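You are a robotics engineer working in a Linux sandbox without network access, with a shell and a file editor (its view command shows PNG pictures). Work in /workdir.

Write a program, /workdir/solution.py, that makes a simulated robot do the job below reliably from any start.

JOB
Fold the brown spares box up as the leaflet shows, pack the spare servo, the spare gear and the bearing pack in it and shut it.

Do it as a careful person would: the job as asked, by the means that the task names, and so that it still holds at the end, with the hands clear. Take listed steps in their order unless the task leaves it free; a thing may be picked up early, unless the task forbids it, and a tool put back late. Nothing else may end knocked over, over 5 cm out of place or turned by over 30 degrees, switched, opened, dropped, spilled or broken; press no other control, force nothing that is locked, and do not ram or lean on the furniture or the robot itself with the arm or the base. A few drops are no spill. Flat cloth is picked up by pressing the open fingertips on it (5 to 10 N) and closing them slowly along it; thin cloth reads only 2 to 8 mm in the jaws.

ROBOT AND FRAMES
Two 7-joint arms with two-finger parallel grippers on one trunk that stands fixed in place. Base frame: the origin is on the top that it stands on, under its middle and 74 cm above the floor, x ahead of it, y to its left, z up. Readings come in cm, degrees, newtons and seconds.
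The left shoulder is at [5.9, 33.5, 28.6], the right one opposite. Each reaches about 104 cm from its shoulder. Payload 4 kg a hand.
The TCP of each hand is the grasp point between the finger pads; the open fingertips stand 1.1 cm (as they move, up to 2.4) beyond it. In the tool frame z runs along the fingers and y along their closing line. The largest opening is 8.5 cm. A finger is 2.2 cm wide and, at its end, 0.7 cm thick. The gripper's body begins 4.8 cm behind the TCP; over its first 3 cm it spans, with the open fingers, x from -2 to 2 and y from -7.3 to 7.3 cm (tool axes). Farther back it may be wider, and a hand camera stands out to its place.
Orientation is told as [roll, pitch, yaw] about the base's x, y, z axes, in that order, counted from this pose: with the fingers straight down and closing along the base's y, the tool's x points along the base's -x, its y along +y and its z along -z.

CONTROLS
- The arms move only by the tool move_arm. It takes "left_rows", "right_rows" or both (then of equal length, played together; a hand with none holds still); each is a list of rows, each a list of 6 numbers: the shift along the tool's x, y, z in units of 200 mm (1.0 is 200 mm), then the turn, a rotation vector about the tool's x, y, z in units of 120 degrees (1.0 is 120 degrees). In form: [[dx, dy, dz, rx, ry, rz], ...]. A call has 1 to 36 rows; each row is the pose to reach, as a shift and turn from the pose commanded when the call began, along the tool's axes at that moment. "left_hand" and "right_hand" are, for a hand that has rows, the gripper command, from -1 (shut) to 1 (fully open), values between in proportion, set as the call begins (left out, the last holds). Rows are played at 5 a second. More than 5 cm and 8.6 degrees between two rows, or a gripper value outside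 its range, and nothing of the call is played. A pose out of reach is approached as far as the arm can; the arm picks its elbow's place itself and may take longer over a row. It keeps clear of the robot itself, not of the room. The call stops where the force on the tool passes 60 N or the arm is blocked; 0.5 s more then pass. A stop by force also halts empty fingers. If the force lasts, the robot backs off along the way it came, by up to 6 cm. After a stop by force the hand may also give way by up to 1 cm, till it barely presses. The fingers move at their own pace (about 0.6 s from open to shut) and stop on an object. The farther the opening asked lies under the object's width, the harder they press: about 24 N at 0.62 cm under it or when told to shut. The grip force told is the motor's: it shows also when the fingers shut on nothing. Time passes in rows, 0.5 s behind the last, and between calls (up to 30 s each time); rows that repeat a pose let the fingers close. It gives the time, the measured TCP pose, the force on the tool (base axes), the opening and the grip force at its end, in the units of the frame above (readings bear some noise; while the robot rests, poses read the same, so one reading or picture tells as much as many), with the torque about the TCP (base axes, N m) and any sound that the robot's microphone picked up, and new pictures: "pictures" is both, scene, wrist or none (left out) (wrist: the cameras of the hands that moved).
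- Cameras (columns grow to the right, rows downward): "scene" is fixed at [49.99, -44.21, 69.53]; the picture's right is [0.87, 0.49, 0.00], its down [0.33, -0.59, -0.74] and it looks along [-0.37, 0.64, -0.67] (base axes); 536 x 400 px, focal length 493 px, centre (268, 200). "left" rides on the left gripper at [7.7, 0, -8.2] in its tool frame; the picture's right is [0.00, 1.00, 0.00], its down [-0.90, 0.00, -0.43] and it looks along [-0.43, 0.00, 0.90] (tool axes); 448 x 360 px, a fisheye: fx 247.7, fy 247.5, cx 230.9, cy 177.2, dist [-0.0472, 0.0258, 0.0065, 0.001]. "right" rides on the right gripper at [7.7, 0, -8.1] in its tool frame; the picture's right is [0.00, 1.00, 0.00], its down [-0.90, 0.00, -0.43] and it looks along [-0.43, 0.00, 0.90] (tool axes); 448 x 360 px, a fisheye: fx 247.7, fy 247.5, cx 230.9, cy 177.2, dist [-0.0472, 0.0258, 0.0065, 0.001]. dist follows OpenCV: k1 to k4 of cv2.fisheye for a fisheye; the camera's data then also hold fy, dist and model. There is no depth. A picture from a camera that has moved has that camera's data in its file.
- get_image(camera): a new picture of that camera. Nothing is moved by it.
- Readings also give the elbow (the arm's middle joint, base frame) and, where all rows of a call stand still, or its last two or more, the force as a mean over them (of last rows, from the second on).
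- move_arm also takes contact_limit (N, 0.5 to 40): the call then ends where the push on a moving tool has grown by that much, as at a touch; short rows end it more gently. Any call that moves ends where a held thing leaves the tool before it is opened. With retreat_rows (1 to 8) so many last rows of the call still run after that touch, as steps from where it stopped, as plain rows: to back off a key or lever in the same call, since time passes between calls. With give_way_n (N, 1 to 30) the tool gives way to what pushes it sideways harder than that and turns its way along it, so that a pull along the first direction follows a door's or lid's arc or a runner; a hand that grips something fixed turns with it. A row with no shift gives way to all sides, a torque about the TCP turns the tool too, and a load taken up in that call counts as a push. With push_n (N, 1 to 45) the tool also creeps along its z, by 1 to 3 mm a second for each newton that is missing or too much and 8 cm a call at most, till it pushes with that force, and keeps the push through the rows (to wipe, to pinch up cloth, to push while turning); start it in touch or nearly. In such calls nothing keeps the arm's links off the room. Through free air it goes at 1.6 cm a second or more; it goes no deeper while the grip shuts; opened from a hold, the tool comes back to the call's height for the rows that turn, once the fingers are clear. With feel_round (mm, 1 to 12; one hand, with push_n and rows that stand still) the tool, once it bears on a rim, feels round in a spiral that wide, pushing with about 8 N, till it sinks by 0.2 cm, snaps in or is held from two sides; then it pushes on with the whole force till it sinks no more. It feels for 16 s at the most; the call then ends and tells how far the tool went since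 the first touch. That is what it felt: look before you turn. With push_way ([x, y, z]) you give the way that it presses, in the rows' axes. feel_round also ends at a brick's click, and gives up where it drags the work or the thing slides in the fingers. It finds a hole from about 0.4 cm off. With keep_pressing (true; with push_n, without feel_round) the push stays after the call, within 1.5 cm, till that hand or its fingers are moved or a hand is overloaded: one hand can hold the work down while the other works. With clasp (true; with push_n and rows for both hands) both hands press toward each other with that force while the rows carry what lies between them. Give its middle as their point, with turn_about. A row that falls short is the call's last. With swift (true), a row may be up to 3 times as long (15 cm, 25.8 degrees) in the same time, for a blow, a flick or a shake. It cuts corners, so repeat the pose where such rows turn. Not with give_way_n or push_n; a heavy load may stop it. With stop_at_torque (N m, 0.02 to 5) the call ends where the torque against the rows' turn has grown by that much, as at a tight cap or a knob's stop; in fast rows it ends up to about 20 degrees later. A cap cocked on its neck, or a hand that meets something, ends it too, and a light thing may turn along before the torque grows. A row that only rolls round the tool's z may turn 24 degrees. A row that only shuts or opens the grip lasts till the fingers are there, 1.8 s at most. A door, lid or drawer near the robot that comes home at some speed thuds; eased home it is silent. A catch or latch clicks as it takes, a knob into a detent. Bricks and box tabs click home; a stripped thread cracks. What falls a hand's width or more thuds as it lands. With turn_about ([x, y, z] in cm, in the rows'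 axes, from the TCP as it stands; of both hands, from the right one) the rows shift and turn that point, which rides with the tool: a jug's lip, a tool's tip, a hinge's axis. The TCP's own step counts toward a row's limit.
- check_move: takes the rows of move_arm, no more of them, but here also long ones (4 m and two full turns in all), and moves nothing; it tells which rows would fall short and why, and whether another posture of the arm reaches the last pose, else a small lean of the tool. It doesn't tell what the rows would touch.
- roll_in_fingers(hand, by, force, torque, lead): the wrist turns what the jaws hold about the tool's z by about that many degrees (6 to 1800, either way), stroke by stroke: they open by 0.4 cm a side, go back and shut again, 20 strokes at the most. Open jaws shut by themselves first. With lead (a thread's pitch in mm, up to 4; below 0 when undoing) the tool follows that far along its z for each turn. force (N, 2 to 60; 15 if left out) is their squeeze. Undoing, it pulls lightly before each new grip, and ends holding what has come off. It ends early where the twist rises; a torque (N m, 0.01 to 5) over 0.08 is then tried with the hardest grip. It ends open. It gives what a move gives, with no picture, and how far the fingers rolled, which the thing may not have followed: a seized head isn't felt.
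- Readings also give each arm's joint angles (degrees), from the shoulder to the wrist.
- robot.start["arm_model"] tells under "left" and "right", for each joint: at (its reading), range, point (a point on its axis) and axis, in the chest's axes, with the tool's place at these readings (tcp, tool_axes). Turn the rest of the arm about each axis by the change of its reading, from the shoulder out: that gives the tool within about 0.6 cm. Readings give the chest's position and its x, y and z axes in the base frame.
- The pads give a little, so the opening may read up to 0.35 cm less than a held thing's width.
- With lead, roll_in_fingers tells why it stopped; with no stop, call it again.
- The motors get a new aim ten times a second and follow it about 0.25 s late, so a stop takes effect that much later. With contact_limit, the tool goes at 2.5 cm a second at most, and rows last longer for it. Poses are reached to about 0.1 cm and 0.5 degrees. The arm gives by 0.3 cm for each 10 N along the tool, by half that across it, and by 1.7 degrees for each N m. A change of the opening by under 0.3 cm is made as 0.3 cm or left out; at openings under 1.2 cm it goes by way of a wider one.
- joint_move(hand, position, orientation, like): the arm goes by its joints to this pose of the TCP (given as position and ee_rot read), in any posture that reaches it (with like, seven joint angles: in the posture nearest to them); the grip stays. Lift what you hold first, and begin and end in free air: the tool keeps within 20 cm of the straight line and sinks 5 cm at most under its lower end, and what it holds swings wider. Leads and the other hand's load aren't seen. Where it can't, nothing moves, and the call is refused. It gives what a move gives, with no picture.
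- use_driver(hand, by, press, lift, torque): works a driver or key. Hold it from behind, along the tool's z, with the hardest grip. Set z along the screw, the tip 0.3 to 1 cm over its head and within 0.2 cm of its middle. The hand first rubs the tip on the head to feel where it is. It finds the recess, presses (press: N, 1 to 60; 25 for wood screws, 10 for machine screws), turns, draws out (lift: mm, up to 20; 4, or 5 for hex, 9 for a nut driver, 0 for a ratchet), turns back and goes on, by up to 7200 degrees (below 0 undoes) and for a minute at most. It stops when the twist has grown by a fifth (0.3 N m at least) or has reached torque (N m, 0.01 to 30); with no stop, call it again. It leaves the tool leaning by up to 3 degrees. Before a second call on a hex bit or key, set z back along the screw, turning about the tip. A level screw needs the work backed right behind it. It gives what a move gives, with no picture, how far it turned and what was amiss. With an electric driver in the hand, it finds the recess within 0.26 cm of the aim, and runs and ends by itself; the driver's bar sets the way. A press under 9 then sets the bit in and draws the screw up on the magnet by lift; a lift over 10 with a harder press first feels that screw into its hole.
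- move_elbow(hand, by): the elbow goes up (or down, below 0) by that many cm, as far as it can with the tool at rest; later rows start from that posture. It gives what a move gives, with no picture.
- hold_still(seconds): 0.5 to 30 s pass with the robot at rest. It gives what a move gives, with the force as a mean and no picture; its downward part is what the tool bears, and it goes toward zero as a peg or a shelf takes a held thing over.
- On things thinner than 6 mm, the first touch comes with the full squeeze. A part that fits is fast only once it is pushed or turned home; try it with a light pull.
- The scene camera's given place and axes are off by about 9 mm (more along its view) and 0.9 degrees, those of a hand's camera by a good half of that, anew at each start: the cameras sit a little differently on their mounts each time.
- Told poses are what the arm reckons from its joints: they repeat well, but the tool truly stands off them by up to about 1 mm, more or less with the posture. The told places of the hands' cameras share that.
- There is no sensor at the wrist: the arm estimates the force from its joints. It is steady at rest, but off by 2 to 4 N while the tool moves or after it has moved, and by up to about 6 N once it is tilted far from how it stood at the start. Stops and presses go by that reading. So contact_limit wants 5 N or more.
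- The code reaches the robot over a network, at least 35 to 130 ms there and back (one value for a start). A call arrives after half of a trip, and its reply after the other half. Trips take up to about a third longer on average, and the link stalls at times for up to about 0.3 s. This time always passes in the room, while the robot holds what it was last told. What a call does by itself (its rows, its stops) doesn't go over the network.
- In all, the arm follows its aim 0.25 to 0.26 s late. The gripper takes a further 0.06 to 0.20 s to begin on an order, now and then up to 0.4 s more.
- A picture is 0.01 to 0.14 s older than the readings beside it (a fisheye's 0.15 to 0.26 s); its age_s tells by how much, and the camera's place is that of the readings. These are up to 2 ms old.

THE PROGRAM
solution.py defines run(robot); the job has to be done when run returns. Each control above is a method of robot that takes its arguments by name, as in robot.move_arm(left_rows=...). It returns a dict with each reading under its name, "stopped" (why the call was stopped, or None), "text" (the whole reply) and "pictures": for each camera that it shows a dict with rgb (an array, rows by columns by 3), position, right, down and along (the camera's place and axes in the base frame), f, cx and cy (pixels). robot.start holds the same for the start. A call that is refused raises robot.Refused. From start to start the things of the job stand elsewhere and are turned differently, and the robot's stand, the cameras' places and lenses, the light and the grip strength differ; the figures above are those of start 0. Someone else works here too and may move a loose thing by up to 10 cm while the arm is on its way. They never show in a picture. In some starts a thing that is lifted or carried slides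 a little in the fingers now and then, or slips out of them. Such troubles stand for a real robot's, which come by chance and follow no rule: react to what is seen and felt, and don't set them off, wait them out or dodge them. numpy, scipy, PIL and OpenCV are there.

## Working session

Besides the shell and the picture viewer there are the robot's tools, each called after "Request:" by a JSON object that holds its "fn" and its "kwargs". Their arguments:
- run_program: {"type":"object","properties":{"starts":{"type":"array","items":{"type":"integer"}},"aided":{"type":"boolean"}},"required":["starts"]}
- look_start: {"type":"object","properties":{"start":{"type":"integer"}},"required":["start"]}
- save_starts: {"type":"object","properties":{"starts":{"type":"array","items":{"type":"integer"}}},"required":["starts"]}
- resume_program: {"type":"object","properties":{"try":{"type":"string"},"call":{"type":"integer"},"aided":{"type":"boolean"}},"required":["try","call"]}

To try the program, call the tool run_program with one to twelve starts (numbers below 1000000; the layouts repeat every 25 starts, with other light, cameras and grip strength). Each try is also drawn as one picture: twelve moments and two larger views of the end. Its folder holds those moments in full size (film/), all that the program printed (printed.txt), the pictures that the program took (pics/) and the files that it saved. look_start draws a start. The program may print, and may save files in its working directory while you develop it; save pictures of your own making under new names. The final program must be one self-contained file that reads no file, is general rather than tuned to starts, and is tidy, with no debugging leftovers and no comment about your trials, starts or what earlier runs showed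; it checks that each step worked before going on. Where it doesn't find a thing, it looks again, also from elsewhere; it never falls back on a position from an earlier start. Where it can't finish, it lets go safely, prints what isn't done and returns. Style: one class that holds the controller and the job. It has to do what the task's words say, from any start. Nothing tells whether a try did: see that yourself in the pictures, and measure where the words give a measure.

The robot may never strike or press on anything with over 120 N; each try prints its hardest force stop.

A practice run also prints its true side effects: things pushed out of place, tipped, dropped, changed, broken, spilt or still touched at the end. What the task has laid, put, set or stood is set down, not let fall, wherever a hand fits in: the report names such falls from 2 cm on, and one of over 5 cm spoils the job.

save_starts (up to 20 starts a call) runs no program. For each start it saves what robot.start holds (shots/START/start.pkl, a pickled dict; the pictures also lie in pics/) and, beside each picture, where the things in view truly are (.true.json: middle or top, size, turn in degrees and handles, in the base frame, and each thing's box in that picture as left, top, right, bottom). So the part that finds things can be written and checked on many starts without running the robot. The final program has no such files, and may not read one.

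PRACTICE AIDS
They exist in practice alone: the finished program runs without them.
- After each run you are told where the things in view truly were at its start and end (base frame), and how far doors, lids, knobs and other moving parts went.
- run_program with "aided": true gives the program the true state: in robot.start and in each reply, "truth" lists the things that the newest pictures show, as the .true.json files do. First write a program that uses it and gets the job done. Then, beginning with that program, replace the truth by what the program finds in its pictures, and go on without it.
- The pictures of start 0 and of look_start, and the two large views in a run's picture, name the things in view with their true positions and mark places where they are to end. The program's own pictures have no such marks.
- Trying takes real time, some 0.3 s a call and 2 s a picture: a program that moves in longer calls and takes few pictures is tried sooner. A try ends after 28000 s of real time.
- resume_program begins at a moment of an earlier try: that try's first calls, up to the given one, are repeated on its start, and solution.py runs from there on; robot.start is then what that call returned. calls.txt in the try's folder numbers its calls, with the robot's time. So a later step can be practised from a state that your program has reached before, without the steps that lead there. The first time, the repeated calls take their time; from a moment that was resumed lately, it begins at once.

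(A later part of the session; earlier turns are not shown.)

```bash
cd /workdir; ls; wc -l src/*; cat my/mk.sh; cat src/a_geom.py
```

```text
__pycache__
my
pics
runs
shots
solution.py
src
start0
  295 src/a_geom.py
  266 src/b_moves.py
  409 src/b_vision.py
  256 src/c_ctrl.py
  168 src/d_plan.py
  128 src/e_see.py
  296 src/f_job.py
 1818 total
# usage: mk.sh script [run call]
cd /workdir; cat src/*.py my/dev.py > solution.py
python - "$2" "$3" >> solution.py <<'F'
import sys,pickle,glob,zlib,base64
if sys.argv[1]:
    S=pickle.load(open(glob.glob(f'runs/{sys.argv[1]}*/states.pkl')[0],'rb')); n=int(sys.argv[2])
    print('STATE =',(n,base64.b64encode(zlib.compress(S[n]))))
else: print('STATE = None')
F
cat my/$1.py >> solution.py; python -m py_compile solution.py
"""Fold the spares box, pack the servo, the gear and the bearing pack in it, and shut it.

Lengths are in cm, angles in degrees, forces in newtons.  The box frame has its origin under the
middle of the box's floor, x toward the right side wall, y toward the lid and z up.
"""
from types import SimpleNamespace

import cv2
import numpy as np
from scipy.ndimage import map_coordinates
from scipy.optimize import least_squares
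from scipy.spatial.distance import cdist
from scipy.spatial.transform import Rotation

HANDS = ("left", "right")
CAMERAS = (*HANDS, "scene")
OTHER = {"left": "right", "right": "left"}
X, Y, Z = np.eye(3)

# ------------------------------------------------------------------------------------ the robot
TOOL_DOWN = np.diag([-1.0, 1.0, -1.0])
SHOULDER = {"left": np.array([6.0, 33.0, 28.58]), "right": np.array([6.0, -33.0, 28.58])}
UPPER_ARM, FOREARM, WRIST = 42.08, 31.43, 30.95
# The arm is planned with its elbow upright, which leaves six joints.
JOINT_LOW = np.array([-150.0, -40.0, 8.0, -130.0, 10.0, -165.0])
JOINT_HIGH = np.array([150.0, 120.0, 143.0, 130.0, 114.0, 165.0])
JOINT_LEVER = np.array([0.8, 0.9, 0.7, 0.4, 0.5, 0.25])    # about how far a degree of each moves the hand
JOINT_SIGN = {"left": np.array([-1, 1, 1, 1, 1, 1]), "right": np.array([1, 1, 1, -1, 1, -1])}
TIP = 2.38                                  # shut fingertips, beyond the TCP
LENS = np.array([7.7, 0.0, -8.15])          # the hand camera in the tool frame
LENS_AXES = np.array([[0.0, 1.0, 0.0], [-0.902, 0.0, -0.431], [-0.431, 0.0, 0.902]])
# The fixed parts of the robot, as capsules: one end, the other end, radius.
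POSTS = [((6, 33, 0), (6, 33, 29), 5.2), ((6, -33, 0), (6, -33, 29), 5.2), ((0, 0, 0), (0, 0, 3), 5.3),
         ((-7, 0, 9.5), (5.5, 0, 9.5), 3.0), ((0, 0, 10), (-13, 0, 80), 2.0)]
FINGER_BALLS = 4                            # how many of an arm's balls are its fingers
HAND_MARGIN = (4.5, 1.2)                    # what the two arms should keep apart, and must

# How far a camera may sit off its told place and axes.
MOUNT_ERROR = {"scene": [0.7, 0.7, 1.2, 0.7, 0.7, 0.7], "left": [0.35] * 6, "right": [0.35] * 6}
EASEL_SLOPE = 0.57                          # how far the leaflet leans back for each cm of height
TABLE_COLOUR = np.array([83.0, 128.0, 117.0])
# The level of the table top, in cells of 1 cm.
GROUND = np.stack(np.meshgrid(np.arange(-70.0, 110.0), np.arange(-110.0, 110.0), [0.0], indexing="ij"), -1)[:, :, 0]

# ------------------------------------------------------------------------------------ the items
# patch: length, width and heights of the coloured part; grips: azimuth of the jaws -> width between
# them; slot: its place on the box's floor.
ITEMS = {"spare servo": SimpleNamespace(patch=(3.6, 2.2, [2.0]), grips={90: 3.7}, slot=(-4.7, -1.5)),
         "spare gear": SimpleNamespace(patch=(5.0, 5.0, [0.0, 1.2]), grips=dict.fromkeys(range(0, 180, 30), 5.0),
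                                       slot=(0.0, 3.2)),
         "bearing pack": SimpleNamespace(patch=(5.6, 4.0, [0.0, 2.1]), grips={90: 4.0, 0: 5.6}, slot=(4.7, -1.5))}
ITEM_RADIUS = 3.4

# -------------------------------------------------------------------------------------- the box
CARD = 0.3
BRACE = np.array([0.0, 0.31, -0.951])       # the way to press on the front wall's top


def _mirrored(outline):
    return outline + [(-x, y) for x, y in outline[::-1]]


def _panels():
    """The flat blank: name -> (parent, a point of the crease, outward direction, outline)."""
    panels = {
        "floor": (None, None, None, _mirrored([(9.65, -7.65), (9.65, 7.65)])),
        "front wall": ("floor", (0, -7.65), -Y, _mirrored([(9.8, -12.46), (9.8, -7.65)])),
        "wall top": ("front wall", (0, -12.46), -Y, _mirrored([(9.8, -13.09), (9.8, -12.46)])),
        "inner wall": ("wall top", (0, -13.09), -Y, _mirrored([(9.1, -17.7), (9.45, -13.09)])),
        "back wall": ("floor", (0, 7.65), Y, _mirrored([(9.8, 7.65), (9.8, 12.47)])),
        "lid": ("back wall", (0, 12.47), Y, _mirrored([(9.35, 12.47), (9.35, 26.79)])),
        "lid flap": ("lid", (0, 26.79), Y, _mirrored([(8.8, 26.79), (7.65, 30.7)])),
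    }
    for side, s in (("right", 1), ("left", -1)):
        for name, parent, crease, outward, outline in (
                ("side", "floor", (9.65, 0), s * X, [(9.65, -7.33), (14.45, -7.33), (14.45, 7.33), (9.65, 7.33)]),
                ("front ear", side + " side", (12, -7.33), -Y,
                 [(10, -13.3), (13.3, -13.3), (14.3, -11.4), (14.3, -7.33), (10, -7.33)]),
                ("back ear", side + " side", (12, 7.33), Y,
                 [(10, 7.33), (14.3, 7.33), (14.3, 10.8), (13.4, 12.85), (10, 12.85)]),
                ("lid wing", "lid", (9.2, 20), s * X,
                 [(9.2, 13.0), (10.8, 13.4), (12.1, 14.4), (12.95, 15.7), (13.25, 17.3), (13.25, 24.5), (9.2, 26.0)])):
            panels[f"{side} {name}"] = (parent, (s * crease[0], crease[1]), outward,
                                        [(s * x, y) for x, y in outline[::s]])
    return panels


PANELS = _panels()

# The steps of the folding, each named after its crease; those of one stage go in any order.
STAGES = [["right side", "left side"], ["right front ear", "left front ear", "right back ear", "left back ear"],
          ["inner wall"], ["front wall"], ["wall top"], ["right lid wing", "left lid wing", "lid flap"],
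          ["back wall"], ["lid"]]
# The angles to which the card springs back after each step.
OUTCOME = {**{name: {name: 85.0} for name in STAGES[0]}, **{name: {name: 93.0} for name in STAGES[1]},
           "inner wall": {"inner wall": 68.0}, "front wall": {"front wall": 50.0, "inner wall": 35.0},
           "wall top": dict.fromkeys(["front wall", "wall top", "inner wall", *STAGES[0], *STAGES[1][:2]], 90.0),
           "right lid wing": {"right lid wing": 93.0}, "left lid wing": {"left lid wing": 93.0},
           "lid flap": {"lid flap": 46.0}, "back wall": {"back wall": 39.0, "lid": 10.0},
           "lid": dict.fromkeys(["back wall", "lid", "lid flap", *STAGES[1][2:]], 90.0)}
# A step has worked if its crease stays at this angle or more.
ENOUGH = {**dict.fromkeys(STAGES[0], 74.0), **dict.fromkeys(STAGES[1], 82.0), "inner wall": 52.0, "front wall": 35.0,
          "wall top": 70.0, "right lid wing": 86.0, "left lid wing": 86.0, "lid flap": 28.0, "back wall": 27.0, "lid": 82.0}
FAIR_COST = 8.0                             # a step that costs less is worth doing without moving the box
# Panels that are lifted by their edge: where on the crease, their width, and how far they are overbent.
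CREASES = {"right side": ((9.65, 0.0), 4.8, 141.0), "left side": ((-9.65, 0.0), 4.8, 141.0),
           "inner wall": ((0.0, -13.09), 4.61, 130.0), "lid flap": ((0.0, 26.79), 3.91, 100.0),
           "right lid wing": ((9.2, 21.0), 4.05, 159.0), "left lid wing": ((-9.2, 21.0), 4.05, 159.0)}


# ------------------------------------------------------------------------------------- geometry
def unit(v):
    v = np.asarray(v, float)
    return v / np.maximum(np.linalg.norm(v, axis=-1, keepdims=True), 1e-12)


def wrap(angle):
    return (angle + 180.0) % 360.0 - 180.0


def heading(azimuth):
    a = np.radians(azimuth)
    return np.stack([np.cos(a), np.sin(a), np.zeros_like(a)], -1)


def azimuth_of(v):
    return np.degrees(np.arctan2(v[..., 1], v[..., 0]))


def dot(a, b):
    return np.einsum("...i,...i", a, b)


def spin(axis, angle):
    """Rotation matrices about unit axes; both arguments broadcast."""
    vector = np.asarray(axis, float) * np.radians(np.asarray(angle, float))[..., None]
    return Rotation.from_rotvec(vector.reshape(-1, 3)).as_matrix().reshape(vector.shape[:-1] + (3, 3))


def tool_turn(camera, tilt=0.0, lean=0.0):
    """Fingers down, the camera toward one azimuth, the wrist leaning by tilt toward another."""
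    return spin(heading(np.asarray(lean) + 90.0), tilt) @ spin(Z, np.asarray(camera) + 180.0) @ TOOL_DOWN


def to_world(pose, points):
    """A thing's own points in the base frame; its pose is (x, y, yaw).  Both arguments broadcast."""
    (x0, y0, yaw), (x, y, z) = (np.moveaxis(np.asarray(v, float), -1, 0) for v in (pose, points))
    cos, sin = np.cos(np.radians(yaw)), np.sin(np.radians(yaw))
    return np.stack(np.broadcast_arrays(x0 + cos * x - sin * y, y0 + sin * x + cos * y, z), -1)


def to_local(pose, points):
    return (np.asarray(points, float) - [pose[0], pose[1], 0.0]) @ spin(Z, pose[2])


def fold(angles):
    """Each panel's (rotation, shift) from the flat blank into the box frame."""
    placed = {}
    for name, (parent, crease, outward, _) in PANELS.items():
        if parent is None:
            placed[name] = (np.eye(3), np.zeros(3))
            continue
        rot, shift = placed[parent]
        a = np.radians(angles.get(name, 0.0))
        turn = (np.eye(3) + np.sin(a) * (np.outer(Z, outward) - np.outer(outward, Z))
                + (np.cos(a) - 1) * (np.outer(Z, Z) + np.outer(outward, outward)))
        pivot = np.array([*crease, CARD / 2])
        placed[name] = (rot @ turn, rot @ (pivot - turn @ pivot) + shift)
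    return placed


def on_panel(angles, name, x, y, z=CARD / 2):
    """Where a point of the flat blank lies in the box frame."""
    rot, shift = fold(angles)[name]
    return rot @ [x, y, z] + shift


def card_distance(points, angles):
    """Distance from box-frame points to the nearest panel that stands off the table."""
    best = np.full(points.shape[:-1], 99.0)
    for name, (rot, shift) in fold(angles).items():
        outline = np.array(PANELS[name][3])
        if (outline @ rot[2, :2] + shift[2]).max() > 1.0:
            low, high = np.append(outline.min(0), 0.0), np.append(outline.max(0), CARD)
            flat = (points - shift) @ rot
            best = np.minimum(best, np.linalg.norm(flat - np.clip(flat, low, high), axis=-1))
    return best


def segment_distance(points, a, b):
    a, b = np.asarray(a, float), np.asarray(b, float)
    t = np.clip((points - a) @ (b - a) / ((b - a) @ (b - a)), 0.0, 1.0)
    return np.linalg.norm(points - a - t[..., None] * (b - a), axis=-1)


def arm_joints(hand, position, turn):
    """Inverse kinematics; broadcasts over poses."""
    d = position - WRIST * turn[..., 2] - SHOULDER[hand]
    span = np.sqrt(dot(d, d))
    lift = np.arccos(np.clip((UPPER_ARM ** 2 + span ** 2 - FOREARM ** 2) / (2 * UPPER_ARM * span), -1, 1))
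    bend = np.arccos(np.clip((span ** 2 - UPPER_ARM ** 2 - FOREARM ** 2) / (2 * UPPER_ARM * FOREARM), -1, 1))
    swing, pitch = np.arctan2(d[..., 1], d[..., 0]), np.arccos(d[..., 2] / span) - lift
    out = heading(np.degrees(swing))
    side = out[..., [1, 0, 2]] * [-1, 1, 0]
    sin, cos = np.sin(pitch + bend)[..., None], np.cos(pitch + bend)[..., None]
    forearm, under = sin * out + cos * Z, cos * out - sin * Z
    x, y, z = np.moveaxis(turn, -1, 0)
    return np.degrees(np.stack([swing, pitch, bend, np.arctan2(dot(side, z), dot(under, z)),
                                np.arccos(np.clip(dot(forearm, z), -1, 1)),
                                np.arctan2(-dot(forearm, y), dot(forearm, x))], -1))


def elbow_place(hand, joints):
    pitch = np.radians(joints[..., 1:2])
    return SHOULDER[hand] + UPPER_ARM * (heading(joints[..., 0]) * np.sin(pitch) + Z * np.cos(pitch))


def arm_pose(hand, joints):
    """Forward kinematics; broadcasts over joint sets."""
    forearm = spin(Z, joints[..., 0]) @ spin(Y, joints[..., 1] + joints[..., 2])
    turn = forearm @ spin(Z, joints[..., 3]) @ spin(Y, joints[..., 4]) @ spin(Z, joints[..., 5] + 180.0)
    return elbow_place(hand, joints) + FOREARM * forearm[..., 2] + WRIST * turn[..., 2], turn


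def joint_room(joints):
    return np.minimum(joints - JOINT_LOW, JOINT_HIGH - joints).min(-1)


def tip_length(opening):
    return float(np.interp(opening, [0, 2.1, 4.2, 6.4, 8.5], [TIP, 2.40, 2.21, 1.79, 1.07]))


def hand_balls(position, turn, opening=0.0):
    """The hand as balls, fingers first: centres and radii."""
    half, tip, part = opening / 2, tip_length(opening), opening / 8.5
    pairs = [(half + 0.3, tip - 1.1, 1.1), (half + 0.3, tip - 2.9, 1.15), (half + 1.4, tip - 4.9, 1.5),
             (3.2 + 3.2 * part, -4.0 - 1.6 * part, 1.5), (5.0 + 1.4 * part, -5.9 - 2.2 * part, 1.6),
             (1.0 + 1.6 * part, -5.2, 1.9), (2.0, -7.6, 2.7)]
    balls = [(0, s * y, z, r) for y, z, r in pairs for s in (1, -1)]
    balls += [(-4, 0, -10, 2.6), (8.3, 0, -9.8, 2.2), (5.3, 0, -11.5, 1.3),
              (6.3, 2.8, -15.2, 2.3), (6.3, -2.8, -15.2, 2.3), (6.3, 0, -15.2, 2.3),
              (0, 0, -12, 4.1), (0, 0, -15.5, 4.1), (0, 0, -19, 4.1), (0, 0, -23, 4.3), (0, 0, -27, 4.7),
              (0, 0, -WRIST, 5.5)]
    balls = np.array(balls, float)
    return position[..., None, :] + balls[:, :3] @ np.swapaxes(turn, -1, -2), balls[:, 3]


def arm_balls(hand, position, turn, opening=0.0, elbow=None):
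    """The hand, the forearm and the upper arm as balls."""
    centres, radii = hand_balls(position, turn, opening)
    if elbow is None:
        elbow = elbow_place(hand, arm_joints(hand, position, turn))
    wrist, elbow = centres[..., -1:, :], elbow[..., None, :]
    fore = wrist + np.linspace(0.2, 1, 5)[:, None] * (elbow - wrist)
    upper = elbow + np.linspace(0.16, 0.64, 4)[:, None] * (SHOULDER[hand] - elbow)
    return np.concatenate([centres, fore, upper], -2), np.concatenate([radii, [4.8] * 4, [6.0], [5.2] * 4])


def post_balls():
    balls = [(np.array(a) + t * (np.array(b) - a), radius) for a, b, radius in POSTS
             for t in np.linspace(0, 1, int(np.linalg.norm(np.array(b) - a) / radius) + 2)]
    return np.array([centre for centre, _ in balls]), np.array([radius for _, radius in balls])


def ball_gap(a, b):
    """The least gap between two sets of balls; leading axes broadcast."""
    square = dot(a[0], a[0])[..., :, None] + dot(b[0], b[0])[..., None, :] - 2 * a[0] @ np.swapaxes(b[0], -1, -2)
    return (np.sqrt(np.abs(square)) - a[1][:, None] - b[1]).min((-1, -2))


def leaflet_distance(pose, points):
    """Distance to the leaflet, an easel that faces along its -y."""
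    x, y, z = np.moveaxis(to_local(pose, points), -1, 0)
    before = (EASEL_SLOPE * z - y - 9.65) / np.hypot(1.0, EASEL_SLOPE)
    outside = np.stack([np.abs(x) - 21.0, np.maximum(np.maximum(y - 9.65, z - 26.5), before)], -1)
    return np.linalg.norm(np.maximum(outside, 0.0), axis=-1) + np.minimum(outside.max(-1), 0.0)


def room_distances(leaflet, walls):
    """How far each cell over GROUND is from the leaflet, the walls and the robot's posts.

    The lowest level leaves the posts out, since flat card can lie under them.
    """
    levels = []
    for z in range(80):
        points = GROUND + z * Z
        gaps = [leaflet_distance(leaflet, points), *((points - point) @ inward for point, inward in walls)]
        gaps += [segment_distance(points, a, b) - radius for a, b, radius in POSTS if z]
        levels.append(np.min(gaps, 0).astype(np.float32))
    return np.stack(levels, -1)


def shortfall(value, wanted, least):
    """A cost that grows as a margin falls under what is wanted, and is infinite under the least."""
    return np.where(value < least, np.inf, 6.0 * np.clip((wanted - value) / (wanted - least), 0.0, 1.0) ** 2)
```

```bash
cd /workdir; cat src/b_moves.py src/c_ctrl.py
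```

```text
# ------------------------------------------------------------------------- strokes of one hand
def make_stroke(turns, places, states, cost, openings=0.0, samples=None, touching=FINGER_BALLS + 2, margin=(0.8, -0.3)):
    """One movement in a thing's own frame, in those variants that keep the hand off the card.

    places[i, j] and turns[i, j] are the tool's pose for variant i at point j, and states[j] the
    creases there.  The hand's first `touching` balls are meant to meet the card; `margin` is what
    the others should keep, and must keep.  Planning looks at the points listed in `samples`.
    """
    openings = np.broadcast_to(openings, len(states))
    turns = np.broadcast_to(turns if turns.ndim == 4 else turns[:, None], places.shape + (3,))
    gaps = []
    for j, state in enumerate(states):
        centres, radii = hand_balls(places[:, j], turns[:, j], openings[j])
        gaps.append((card_distance(centres[:, touching:], state) - radii[touching:]).min(-1))
    cost = cost + shortfall(np.min(gaps, 0), *margin)
    keep = np.isfinite(cost)
    if samples is None:
        samples = [0, 0, *np.linspace(1, len(states) - 1, 5).astype(int)]
    return SimpleNamespace(turns=turns[keep], places=places[keep], cost=cost[keep], states=states,
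                           openings=openings, samples=samples)


def leanings(cameras, tilts, leans):
    """Every combination as tool orientations, with its tilt."""
    combos = np.array([(camera, tilt, lean) for camera in cameras for tilt in tilts
                       for lean in (leans if tilt else leans[:1])], float)
    return tool_turn(*combos.T), combos[:, 1]


def on_tips(turns, tips, length=TIP):
    """The TCP's places for each orientation, such that the lowest corner of the fingertips is level with tips."""
    sag = 1.1 * np.abs(turns[:, 2, 0]) + 0.6 * np.abs(turns[:, 2, 1])
    return tips + (sag[:, None] * Z - length * turns[..., 2])[:, None]


def finger_reach(turns, normal):
    """How far the shut fingertips stand out from their axis along a direction."""
    x, y = np.abs(turns[..., 0] @ normal), np.abs(turns[..., 1] @ normal)
    return np.maximum(1.1 * x + 0.6 * y, 0.6 * x + 1.1 * y)


def hold_stroke(states, spots):
    """Press the shut fingers on one of some spots of a flat panel."""
    turns, tilts = leanings(range(0, 360, 60), [0, 20, 35], range(0, 360, 45))
    heights = CARD + np.array([6.0, 3.0] + [0.0] * len(states))
    places = np.concatenate([on_tips(turns, [x, y, 0.0] + heights[:, None] * Z) for x, y in spots])
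    return make_stroke(np.tile(turns, (len(spots), 1, 1)), places, [states[0]] * 2 + states,
                       np.tile(0.04 * np.abs(tilts - 15), len(spots)), samples=[0, -1], touching=0, margin=(2.0, 0.6))


def crease_stroke(angles, name):
    """Lift a flat panel by its edge with the shut fingers and swing it over.

    The fingers are aimed inside the edge's arc, so that they bear on the edge and friction lifts it.
    """
    hinge, length, top = CREASES[name]
    outward = PANELS[name][2]
    azimuth = azimuth_of(outward)
    turns, tilts = leanings([azimuth, azimuth + 180], [0, 12, 24, 33], [azimuth + 90, azimuth - 90])
    swing = np.array([0, 0, 0, *np.arange(0.0, 15.0, 2.5), *np.arange(15.0, top, 5.0), top])
    radius = length - np.interp(swing, [0, 30, 75], [0.6, 0.75, 1.0])
    skin = np.interp(swing, [45, 90], [0.0, CARD / 2])
    sin, cos = np.sin(np.radians(swing)), np.cos(np.radians(swing))
    out = np.concatenate([[length + 0.8] * 2, radius * cos + skin * sin]) + 1.1
    up = np.concatenate([[6.0, 0.0], radius * sin + skin * (1 - cos)])
    tips = np.array([*hinge, 0.0]) + out[:, None] * outward + up[:, None] * Z
    return make_stroke(turns, on_tips(turns, tips), [{**angles, name: a} for a in [0, 0, *swing]], 0.15 * tilts)


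def ear_stroke(angles, name):
    """Sweep an ear inward with the shut fingers, low down and near its end.

    The fingers never lean across the side wall, which would then fold in the ear's stead.
    """
    side, end = (1 if name.startswith("right") else -1), PANELS[name][2]
    turns, tilts = leanings(range(0, 360, 45), [0, 18], [90, -90])
    hinge = np.array([9.75 * side, 7.33 * end[1], 1.0])
    swing = np.array([-24, -24, *np.arange(-10.0, 155.0, 10.0), 158])
    places = []
    for a in np.radians(swing):
        along, normal = end * np.cos(a) - side * X * np.sin(a), end * np.sin(a) + side * X * np.cos(a)
        overhang = np.maximum(turns[..., 2] @ normal, 0.0) * 3.7
        offset = finger_reach(turns, normal) + overhang + CARD / 2
        places.append(hinge + 4.2 * along + offset[:, None] * normal)
    places = on_tips(turns, np.stack(places, 1))
    places[:, 0] -= 5.5 * turns[..., 2]
    return make_stroke(turns, places, [{**angles, name: max(a, 0)} for a in swing], 0.15 * tilts)


def front_wall_stroke(angles):
    """Pinch the creased inner wall, keep it upright, and swing the front wall up by it."""
    turns, tilts = leanings([0, 180], [0, 12, 24], [0, 180])
    swing = np.array([0, *np.arange(0.0, 91.0, 6.0)])
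    tips = [0.0, -7.65, 1.7] + 5.44 * spin(-X, swing) @ -Y
    tips[0] += 5.5 * Z
    states = [angles] * 2 + [{**angles, "front wall": a, "inner wall": 90 - a} for a in swing[2:]]
    return make_stroke(turns, on_tips(turns, tips), states, 0.1 * tilts, openings=[7.0] * 2 + [0.0] * (len(swing) - 2))


def roll_path(angles):
    """Push the front wall up by the inner wall, then roll that over the ears: the fingertips' places, and the creases."""
    first, top, inner = (angles.get(name, 0.0) for name in ("front wall", "wall top", "inner wall"))
    states = [{**angles, "front wall": a} for a in np.linspace(min(first, 80.0), 90.0, 4)]
    tips = [on_panel(state, "inner wall", 0.0, -16.2, 0.0) - 1.1 * Y for state in states]
    tips[:0] = [tips[0] + [0.0, -2.0, 4.5], tips[0] + [0.0, -2.0, 0.6]]
    states[:0] = [angles, angles]
    for y, z, *creases in ((-5.0, 6.8, 3, 65), (-3.0, 5.4, 6, 85), (-2.8, 4.3, 8, 95), (-3.0, 3.2, 15, 105),
                           (-3.6, 2.3, 25, 112), (-4.5, 1.7, 40, 116), (-5.2, 1.5, 50, 118), (-5.9, 1.5, 56, 120)):
        if z < tips[5][2] - 0.4:
            tips.append(np.array([0.0, y, z]))
            states.append({**states[5], **dict(zip(["wall top", "inner wall"], creases))})
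    return np.array(tips), states


def roll_stroke(angles):
    tips, states = roll_path(angles)
    turns, tilts = leanings([90, -90], [0, 12, 24], [0, 180])
    return make_stroke(turns, on_tips(turns, tips), states, 0.12 * tilts)


def raise_stroke(angles):
    """Push on the lid's creased flap with the shut fingers: friction swings the back wall up."""
    swing = np.array([0, 0, 0, *np.arange(4.0, 101.0, 4.0)])
    lid = np.interp(swing, [0, 12, 40], [0.0, 6.0, 11.0])
    flap = np.interp(swing, [0, 8, 40], [88.0, 85.0, 68.0])
    states = [{**angles, "back wall": s - a, "lid": a, "lid flap": b} for s, a, b in zip(swing, lid, flap)]
    tips = np.array([on_panel(state, "lid flap", 0.0, 29.0, 0.0) for state in states]) + 1.1 * Y
    tips[:2] += [[0.0, 4.0, 5.0], [0.0, 4.0, 0.0]]
    states[:2] = [angles, angles]
    turns, tilts = leanings([90, -90], [0, 12, 24], [0, 180])
    return make_stroke(turns, on_tips(turns, tips), states, 0.1 * tilts)


def shut_strokes(angles):
    """Shut the lid with two hands, point for point in step; `phases` names each point's part.

    The rear hand pushes the lid over while the front hand braces the front wall.  The front hand then
    takes the lid by its flap, the rear hand goes behind the back wall as a stop, and the front hand
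    tucks the flap in and presses the lid home.
    """
    def state(lid, flap):
        return {**angles, "back wall": 90.0, "lid": lid, "lid flap": flap}

    def behind(creases):
        if creases["back wall"] + creases["lid"] < 90:
            return on_panel(creases, "lid", 0.0, 26.94, 0.0) - 2.9 * Z + 1.1 * Y
        return on_panel(creases, "lid", 0.0, 24.0, 0.0) + 1.1 * Y

    def on_flap(lid, flap):
        return on_panel(state(lid, flap), "lid flap", 0.0, 28.99, 0.0)

    first = angles["back wall"] + angles["lid"]
    swing = np.linspace(first, 151.0, 24)
    wall = np.minimum(swing - 10.0, 90.0)
    pushed = [{**angles, "back wall": w, "lid": s - w} for w, s in zip(wall, swing)]
    start, slid, stop = behind({**angles, "back wall": angles["back wall"] - 15}), behind(pushed[-1]) + [0, 2.6, -1.5], [0, 8.9, 2.5]
    brace, held = np.array([0.0, -7.9, 5.1]), state(57.0, angles["lid flap"])
    tuck = [(64, 70), (65, 80), (66, 90), (68, 100), (69, 108), (72, 110), (75, 110), (77, 108)]
    tucked = state(77.0, 100.0)
    line = [("hover", angles, start + 6 * Z, brace - 6 * BRACE), ("brace", angles, start + 6 * Z, brace),
            ("push", angles, start, brace), *(("push", creases, behind(creases), brace) for creases in pushed),
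            ("push", held, slid, brace),
            *(("unbrace", held, slid, point) for point in (brace + [0, -1, 1.5], brace + [0, -3.5, 3.5])),
            *(("reach", held, slid, point) for point in (brace + [0, -4, 8.5], on_flap(60, 44) + [0, -2, 2.5])),
            *(("take", state(*pair), slid, on_flap(*pair)) for pair in ((60, 44), (62, 55), (64, 64))),
            *(("stop", state(64, 64), point, on_flap(64, 64)) for point in (slid + [0, 2, 3], [0, 11, 12], [0, 10, 2.5], stop)),
            *(("tuck", state(*pair), stop, on_flap(*pair)) for pair in tuck),
            ("leave", tucked, stop, on_flap(77, 108) + [0, -1.5, 0.15]),
            *(("over", tucked, stop, point) for point in (on_flap(77, 108) + [0, -3, 1.2], [0, -9, 11], [0, -3, 11], [0, -3, 8.5])),
            ("press", state(90.0, 90.0), stop, [0, -3, 5.3])]
    phases, states, rear, front = (list(part) for part in zip(*line))
    phases = np.array(phases)
    samples = [0, 1, 2, 12, 20, *np.flatnonzero(phases[1:] != phases[:-1])[2:], -1]

    turns, tilts = leanings([90, -90], [0, 15, 27], [0, 180, 90])
    rear = make_stroke(turns, np.array(rear) - TIP * turns[:, None, :, 2], states, 0.08 * tilts, samples=samples,
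                       touching=FINGER_BALLS + 8)
    turns, tilts = leanings([90, -90], [0, 15, 27], [0, 180])
    braced = np.isin(phases, ["hover", "brace", "push", "unbrace"])
    turns = spin(X, np.where(braced, 28.0, 20.0)) @ turns[:, None]
    rear_edge = np.where(braced[:, None], 0.0, 1.1) * np.sign(turns[..., 1:2, 0]) * turns[..., 0]
    front = make_stroke(turns, np.array(front) - rear_edge - TIP * turns[..., 2], states, 0.08 * tilts, samples=samples)
    rear.phases = phases
    return rear, front


def step_strokes(name):
    """The strokes of the working and of the holding hand for a step, clear of all that is folded by then."""
    angles = {}
    for stage in STAGES[:1 + next(n for n, stage in enumerate(STAGES) if name in stage)]:
        for other in stage:
            angles.update(OUTCOME[other] if other != name else {})
    if name == "lid":
        return shut_strokes(angles)
    if name in CREASES:
        work = crease_stroke(angles, name)
        middle = np.array([0.0, 21.0 if "lid" in name else 0.0])
        spots = middle - np.array([[0, 0], [4.5, 0], [3, 3], [3, -3]]) @ [PANELS[name][2][:2], PANELS[name][2][1::-1]]
    elif "ear" in name:
        work, spots = ear_stroke(angles, name), [(x, y) for x in (-4, 4) for y in (-3, 3, 10)]
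    elif name == "back wall":
        work, spots = raise_stroke(angles), [(0, 0), (0, -2), (-3, 0), (3, 0)]
    elif name == "front wall":
        work, spots = front_wall_stroke(angles), [(0, 0), (0, 4), (-4, 3), (4, 3)]
    else:
        work, spots = roll_stroke(angles), [(0, 2.5), (0, 4.5)]
    return work, hold_stroke([work.states[j] for j in work.samples[1:]], spots)


def make_step(name):
    """A step's two strokes, with what each pair of their variants costs for the hands being close."""
    work, hold = step_strokes(name)
    beside = np.array(hold.samples)[np.minimum(np.arange(len(work.samples)), len(hold.samples) - 1)]
    holding = hand_balls(hold.places[:, beside], hold.turns[:, beside])
    gaps = [ball_gap(hand_balls(places[work.samples], turns[work.samples], work.openings.max()), holding).min(-1)
            for places, turns in zip(work.places, work.turns)]
    crowding = shortfall(np.array(gaps), *HAND_MARGIN)
    support = [[x, y, 0.0] for x in (-6.0, 6.0) for y in {"inner wall": [-15.0], "back wall": [22.0]}.get(name, [25.0] * ("lid " in name))]
    return SimpleNamespace(work=work, hold=hold, beside=beside, crowding=crowding, support=support,
                           least=(work.cost[:, None] + hold.cost + crowding).min())


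def remaining(stages, done):
    return [rest for rest in ([name for name in stage if name not in done] for stage in stages) if rest]


def raised_sides(angles):
    return [s for s, name in ((1, "right side"), (-1, "left side")) if angles.get(name, 0.0) > 70]


def tow_stroke(angles):
    """Take hold of the box to slide it: pinch a side wall that is up, or else press on the flat floor."""
    sides = raised_sides(angles)
    if not sides:
        turns, tilts = leanings(range(0, 360, 45), [0, 20], range(0, 360, 90))
        places = on_tips(turns, [0.0, 6.0, CARD] + np.array([[5.0], [0.0]]) * Z)
        return make_stroke(turns, places, [angles] * 2, 0.05 * tilts, samples=[0, 1])
    turns, tilts = leanings([90, -90], [0, 20, 35], [90, -90])
    spots = [np.array([[9.7 * s, y, 8.0], [9.7 * s, y, 2.6]]) for s in sides for y in (-3, 0, 3)]
    return make_stroke(np.tile(turns, (len(spots), 1, 1)), np.concatenate([on_tips(turns, tips) for tips in spots]),
                       [angles] * 2, np.tile(0.05 * tilts, len(spots)), openings=3.5, samples=[0, 1])


def grasp_stroke(name):
    """Come down on an item with the jaws level, in the item's own frame; `widths` are the jaws' on it."""
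    turns, places, cost, widths = [], [], [], []
    for azimuth, width in ITEMS[name].grips.items():
        cameras = [azimuth + 90, azimuth - 90]
        group, tilts = leanings(cameras, [0, 15, 28, 40], cameras)
        turns.append(group)
        places.append(on_tips(group, np.array([[7.5], [0.35]]) * Z, tip_length(width)))
        cost.append(0.003 * tilts ** 2 + 0.5 * width - 1.5)
        widths += [width] * len(group)
    stroke = make_stroke(np.concatenate(turns), np.concatenate(places), [{}] * 2, np.concatenate(cost),
                         openings=min(max(widths) + 3.0, 8.5), samples=[0, 1])
    stroke.widths = np.array(widths)
    return stroke


def view_stroke(height):
    """Hold the hand camera over a spot."""
    turns, tilts = leanings(range(0, 360, 30), [0, 25], range(0, 360, 60))
    places = height * Z - 0.65 * LENS[0] * turns[..., 0] * [1, 1, 0] - 0.7 * height * turns[..., 2] * [1, 1, 0]
    return make_stroke(turns, places[:, None], [{}], 0.06 * tilts, samples=[0])


class Unfinished(Exception):
    """A step that could not be done."""


class BoxPacker:
    """The controller of both arms, what is known of the table, and the job."""

    def __init__(self, robot):
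        self.robot = robot
        self.reading = robot.start
        self.position, self.turn = {}, {}       # the poses last commanded
        for hand in HANDS:
            self.resync(hand)
        self.clicked = False
        self.gains, self.mounts = {}, {camera: np.zeros(6) for camera in CAMERAS}
        self.table = self.room = None           # the top's corners; the distances to what is fixed
        self.pose, self.angles = None, {}       # the box: x, y, yaw; its creases
        self.items, self.packed = {}, []        # name -> x, y, yaw; the names of those in the box
        self.steps = {name: make_step(name) for stage in STAGES for name in stage}
        self.grasps = {name: grasp_stroke(name) for name in ITEMS}
        self.done = []                          # the steps that are done
        self.plan = []                          # the steps to come, each with the box's pose for it
        self.random = np.random.default_rng(0)

    # ---------------------------------------------------------------------------- moving a hand
    def measured(self, hand):
        turn = Rotation.from_euler("xyz", self.reading[hand + "_ee_rot"], degrees=True).as_matrix()
        return np.array(self.reading[hand + "_position"], float), turn @ TOOL_DOWN

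    def resync(self, hand):
        self.position[hand], self.turn[hand] = self.measured(hand)

    def opening(self, hand):
        return float(self.reading[hand + "_opening"])

    def force(self, hand):
        return np.array(self.reading[hand + "_wrist_force"], float)

    def wait(self, seconds):
        self.reading = self.robot.hold_still(seconds=seconds)

    def play(self, hand, poses, opening=None, **options):
        """Run the hand through poses.  Returns why it stopped early, or None."""
        poses = list(poses)
        poses[:1] = self.line((self.position[hand], self.turn[hand]), poses[0], 4.8)
        if opening is not None:
            options[hand + "_hand"] = float(np.clip(opening / 4.25 - 1.0, -1.0, 1.0))
        while poses:
            batch, start, turn = poses[:36], self.position[hand], self.turn[hand]
            rows = [[*(turn.T @ (p - start) / 20.0), *(Rotation.from_matrix(turn.T @ r).as_rotvec(degrees=True) / 120.0)]
                    for p, r in batch]
            self.reading = self.robot.move_arm(**{hand + "_rows": np.array(rows).tolist()}, **options)
            stopped = self.reading["stopped"]
            self.clicked |= "click" in self.reading["text"]
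            if stopped or "out of reach" in self.reading["text"]:
                self.resync(hand)
                return stopped or "out of reach"
            self.position[hand], self.turn[hand] = batch[-1]
            poses = poses[36:]
        return None

    def line(self, start, end, step=4.0):
        """Poses along a straight line between two poses, without the first."""
        twist = Rotation.from_matrix(start[1].T @ end[1]).as_rotvec()
        count = int(max(1, np.ceil(np.linalg.norm(end[0] - start[0]) / step),
                        np.ceil(np.degrees(np.linalg.norm(twist)) / 7.5)))
        return [(start[0] + (end[0] - start[0]) * t, start[1] @ Rotation.from_rotvec(twist * t).as_matrix())
                for t in np.arange(1, count + 1) / count]

    def follow(self, hand, places, turns=None, step=4.0, **options):
        """Move through places in straight lines."""
        poses = [(self.position[hand], self.turn[hand])]
        turns = np.broadcast_to(self.turn[hand] if turns is None else turns, (len(places), 3, 3))
        for place, turn in zip(places, turns):
            poses += self.line(poses[-1], (np.asarray(place, float), turn), step)
        return self.play(hand, poses[1:], **options)

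    def shift(self, hand, by, **options):
        return self.follow(hand, [self.position[hand] + by], **options)

    def grip(self, hand, opening):
        self.play(hand, [(self.position[hand], self.turn[hand])] * 4, opening=opening)

    def touch(self, hand, by, limit=5.0, step=0.15):
        """Move until something is felt.  Returns whether it was."""
        return bool(self.shift(hand, np.asarray(by, float), step=step, contact_limit=limit))

    def push(self, hand, force, way, shifts, **options):
        """Push one way with a force while going through shifts, one for each row."""
        poses = [(self.position[hand] + shift, self.turn[hand]) for shift in shifts]
        self.play(hand, poses, push_n=force, push_way=(self.turn[hand].T @ way).tolist(), **options)
        self.resync(hand)

    def take_hold(self, hand, place, way, force):
        """Come down on the card and keep pressing while the other hand works."""
        self.follow(hand, [place - 0.8 * way])
        if not self.touch(hand, 1.8 * way):
            raise Unfinished("the card was not felt under the holding hand")
        self.push(hand, force, way, np.zeros((8, 3)), keep_pressing=True)

    def let_go(self, hand, way=Z, rise=6.0):
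        """End a press and draw back."""
        for _ in range(3):
            if not self.shift(hand, 2.0 * way, step=0.5):
                break
        self.resync(hand)
        self.shift(hand, rise * way)

    # ------------------------------------------------------------------------------- clearances
    def room_distance(self, points):
        cells = np.clip((points - GROUND[0, 0] + 0.5).astype(int), 0, np.array(self.room.shape) - 1)
        return self.room[cells[..., 0], cells[..., 1], cells[..., 2]]

    def room_gap(self, balls):
        """How far an arm's balls keep from what is fixed; the fingers may touch the table."""
        centres, radii = balls
        gap = self.room_distance(centres)
        gap[..., FINGER_BALLS:] = np.minimum(gap, centres[..., 2] + 1.0)[..., FINGER_BALLS:]
        return (gap - radii).min(-1)

    def loose_gap(self, balls, besides=None):
        """How far balls keep from the box and the items."""
        centres, radii = balls
        gap = card_distance(to_local(self.pose, centres), self.angles) if self.pose is not None else 99.0
        for x, y, _ in (pose for name, pose in self.items.items() if name != besides):
            beside = np.maximum(np.linalg.norm(centres[..., :2] - [x, y], axis=-1) - 0.9 * ITEM_RADIUS, 0.0)
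            gap = np.minimum(gap, np.hypot(beside, np.maximum(centres[..., 2] - 2.4, 0.0)))
        return (gap - radii).min(-1)

    def standing_balls(self, hand):
        return arm_balls(hand, *self.measured(hand), self.opening(hand), np.array(self.reading[hand + "_elbow"]))

    def arm_gap(self, hand, position, turn, opening):
        """How far an arm would keep from the other one as that stands."""
        return ball_gap(arm_balls(hand, position, turn, opening), self.standing_balls(OTHER[hand]))

    def free_gap(self, hand, position, turn, opening, load=None):
        """How far an arm in free air, with the item that it holds, keeps from everything."""
        centres, radii = arm_balls(hand, position, turn, opening)
        if load:
            rim = heading(np.arange(0.0, 360.0, 45.0)) * (ITEM_RADIUS - 1.0) + 1.2 * Z
            centres = np.concatenate([centres, position[..., None, :] + rim @ np.swapaxes(turn, -1, -2)], -2)
            radii = np.append(radii, [1.4] * len(rim))
        balls = (centres, radii)
        return np.min([self.room_gap(balls), self.loose_gap(balls, load), (centres[..., 2] - radii).min(-1) - 0.5,
                       ball_gap(balls, self.standing_balls(OTHER[hand]))], 0)

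    def route(self, hand, start, goal, opening, load):
        """Joint sets from start to goal that keep clear of everything, or None."""
        def clear_part(a, b):
            """The joint sets on the way from a to b, up to the first that comes too close."""
            joints = np.linspace(a, b, int(np.abs(b - a) @ JOINT_LEVER / 1.5) + 2)
            places, turns = arm_pose(hand, joints)
            near = np.linalg.norm(places[:, None] - ends, axis=-1) + np.abs(joints[:, None] - [start, goal]).max(-1) / 8
            wanted = np.minimum(3.0, (end_gaps - 0.4 + 0.15 * near).min(-1))
            wrist = dot(places - WRIST * turns[..., 2] - SHOULDER[hand], heading(joints[:, 0]))
            clear = (self.free_gap(hand, places, turns, opening, load) >= wanted) & (wrist > np.minimum(near.min(-1), 12.0))
            return joints[:len(joints) if clear.all() else np.argmin(clear)]

        def joined(a, b):
            part = clear_part(a, b)
            return len(part) and np.allclose(part[-1], b)

        def nearest(tree, joints):
            return tree[np.argmin(np.abs([way[-1] for way in tree] - joints) @ JOINT_LEVER)]

        ends, end_turns = arm_pose(hand, np.array([start, goal]))
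        end_gaps = self.free_gap(hand, ends, end_turns, opening, load)
        trees, stops = ([[start]], [[goal]]), [start, goal]
        for attempt in range(2500):
            if attempt == 0 and joined(start, goal):
                break
            side = attempt % 2
            if attempt < 8 or self.random.random() < 0.4:
                offset = self.random.normal(0, min(attempt // 8, 8), 3) + (5.0 + 6.0 * (attempt // 2 % 4)) * Z
                target = arm_joints(hand, ends[side] + offset, end_turns[side])
            else:
                low, high = np.sort([start, goal], 0) + np.outer([-1, 1], [30, 60, 60, 30, 40, 30])
                target = self.random.uniform(low, high)
            way = nearest(trees[side], target)
            part = clear_part(way[-1], np.clip(target, JOINT_LOW + 3, JOINT_HIGH - 3))
            if len(part) > 2:
                trees[side].append([*way, part[-2]])
                halves = [nearest(tree, part[-2]) for tree in trees]
                if joined(halves[0][-1], halves[1][-1]):
                    stops = halves[0] + halves[1][::-1]
                    break
        else:
            return None
        joints = [start]
        while len(stops) > 1:
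            stops = stops[next((n for n in range(len(stops) - 1, 1, -1) if joined(stops[0], stops[n])), 1):]
            joints += list(np.linspace(joints[-1], stops[0], int(np.abs(stops[0] - joints[-1]) @ JOINT_LEVER / 1.5) + 2)[1:])
        return np.array(joints)

    def posture(self, hand):
        """The arm's six planned joints as they read, and how far its elbow is swung aside."""
        angles = np.array(self.reading[hand + "_joint angles"], float)
        return np.delete(angles, 2) * JOINT_SIGN[hand], angles[2]

    def settle_posture(self, hand, position, turn):
        like = np.insert(arm_joints(hand, position, turn) * JOINT_SIGN[hand], 2, 0.0)
        orientation = Rotation.from_matrix(turn @ TOOL_DOWN.T).as_euler("xyz", degrees=True)
        try:
            self.reading = self.robot.joint_move(hand=hand, position=position.tolist(),
                                                 orientation=orientation.tolist(), like=like.tolist())
        except self.robot.Refused:
            return False
        self.resync(hand)
        return True

    def travel(self, hand, position, turn, opening=None, load=None):
        """Go through free air to a pose."""
        position = np.asarray(position, float)
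        start = arm_joints(hand, self.position[hand], self.turn[hand])
        width = self.opening(hand) if opening is None else max(opening, self.opening(hand))
        joints = self.route(hand, start, arm_joints(hand, position, turn), width, load)
        if joints is None:
            raise Unfinished(f"the {hand} arm finds no clear way")
        poses = [(self.position[hand], self.turn[hand])]
        dense = list(zip(*arm_pose(hand, joints))) + [(position, turn)]
        for here, ahead in zip(dense, dense[1:] + [None]):
            if ahead is None or len(self.line(poses[-1], ahead, 4.5)) > 1:
                poses += self.line(poses[-1], here, 4.5)
        stopped = self.play(hand, poses[1:], opening=opening)
        if stopped:
            raise Unfinished(f"the {hand} arm was stopped on its way ({stopped})")
        self.resync(hand)
        self.follow(hand, [position], turn)

    def park(self, hand):
        """Take an arm up and away from the box."""
        side = np.sign(SHOULDER[hand][1])
        azimuths, reaches = (grid.ravel() for grid in np.meshgrid(side * np.arange(-40.0, 121.0, 20.0), [32.0, 42.0]))
        places = SHOULDER[hand] * [1, 1, 0] + reaches[:, None] * heading(azimuths) + 30 * Z
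        turns = tool_turn(azimuths)
        away = np.linalg.norm(places[:, :2] - self.pose[:2], axis=-1)
        cost = 5.0 * shortfall(self.free_gap(hand, places, turns, 8.5), 4.0, 1.0) - np.minimum(away, 50.0) + 0.08 * np.abs(azimuths)
        self.travel(hand, places[np.argmin(cost)], turns[np.argmin(cost)])

    def make_room(self, hand, places, turns):
        """Park the other arm if it stands in the way of these poses."""
        if self.arm_gap(hand, places, turns, 8.5).min() < 5.0:
            self.park(OTHER[hand])

    def go(self, hand, position, turn, opening=None, load=None):
        """Travel to a pose, and get the other arm out of the way if need be."""
        if self.arm_gap(hand, position, turn, self.opening(hand)) < 2.0:
            self.park(OTHER[hand])
        try:
            self.travel(hand, position, turn, opening, load)
        except Unfinished:
            self.park(OTHER[hand])
            self.travel(hand, position, turn, opening, load)
```

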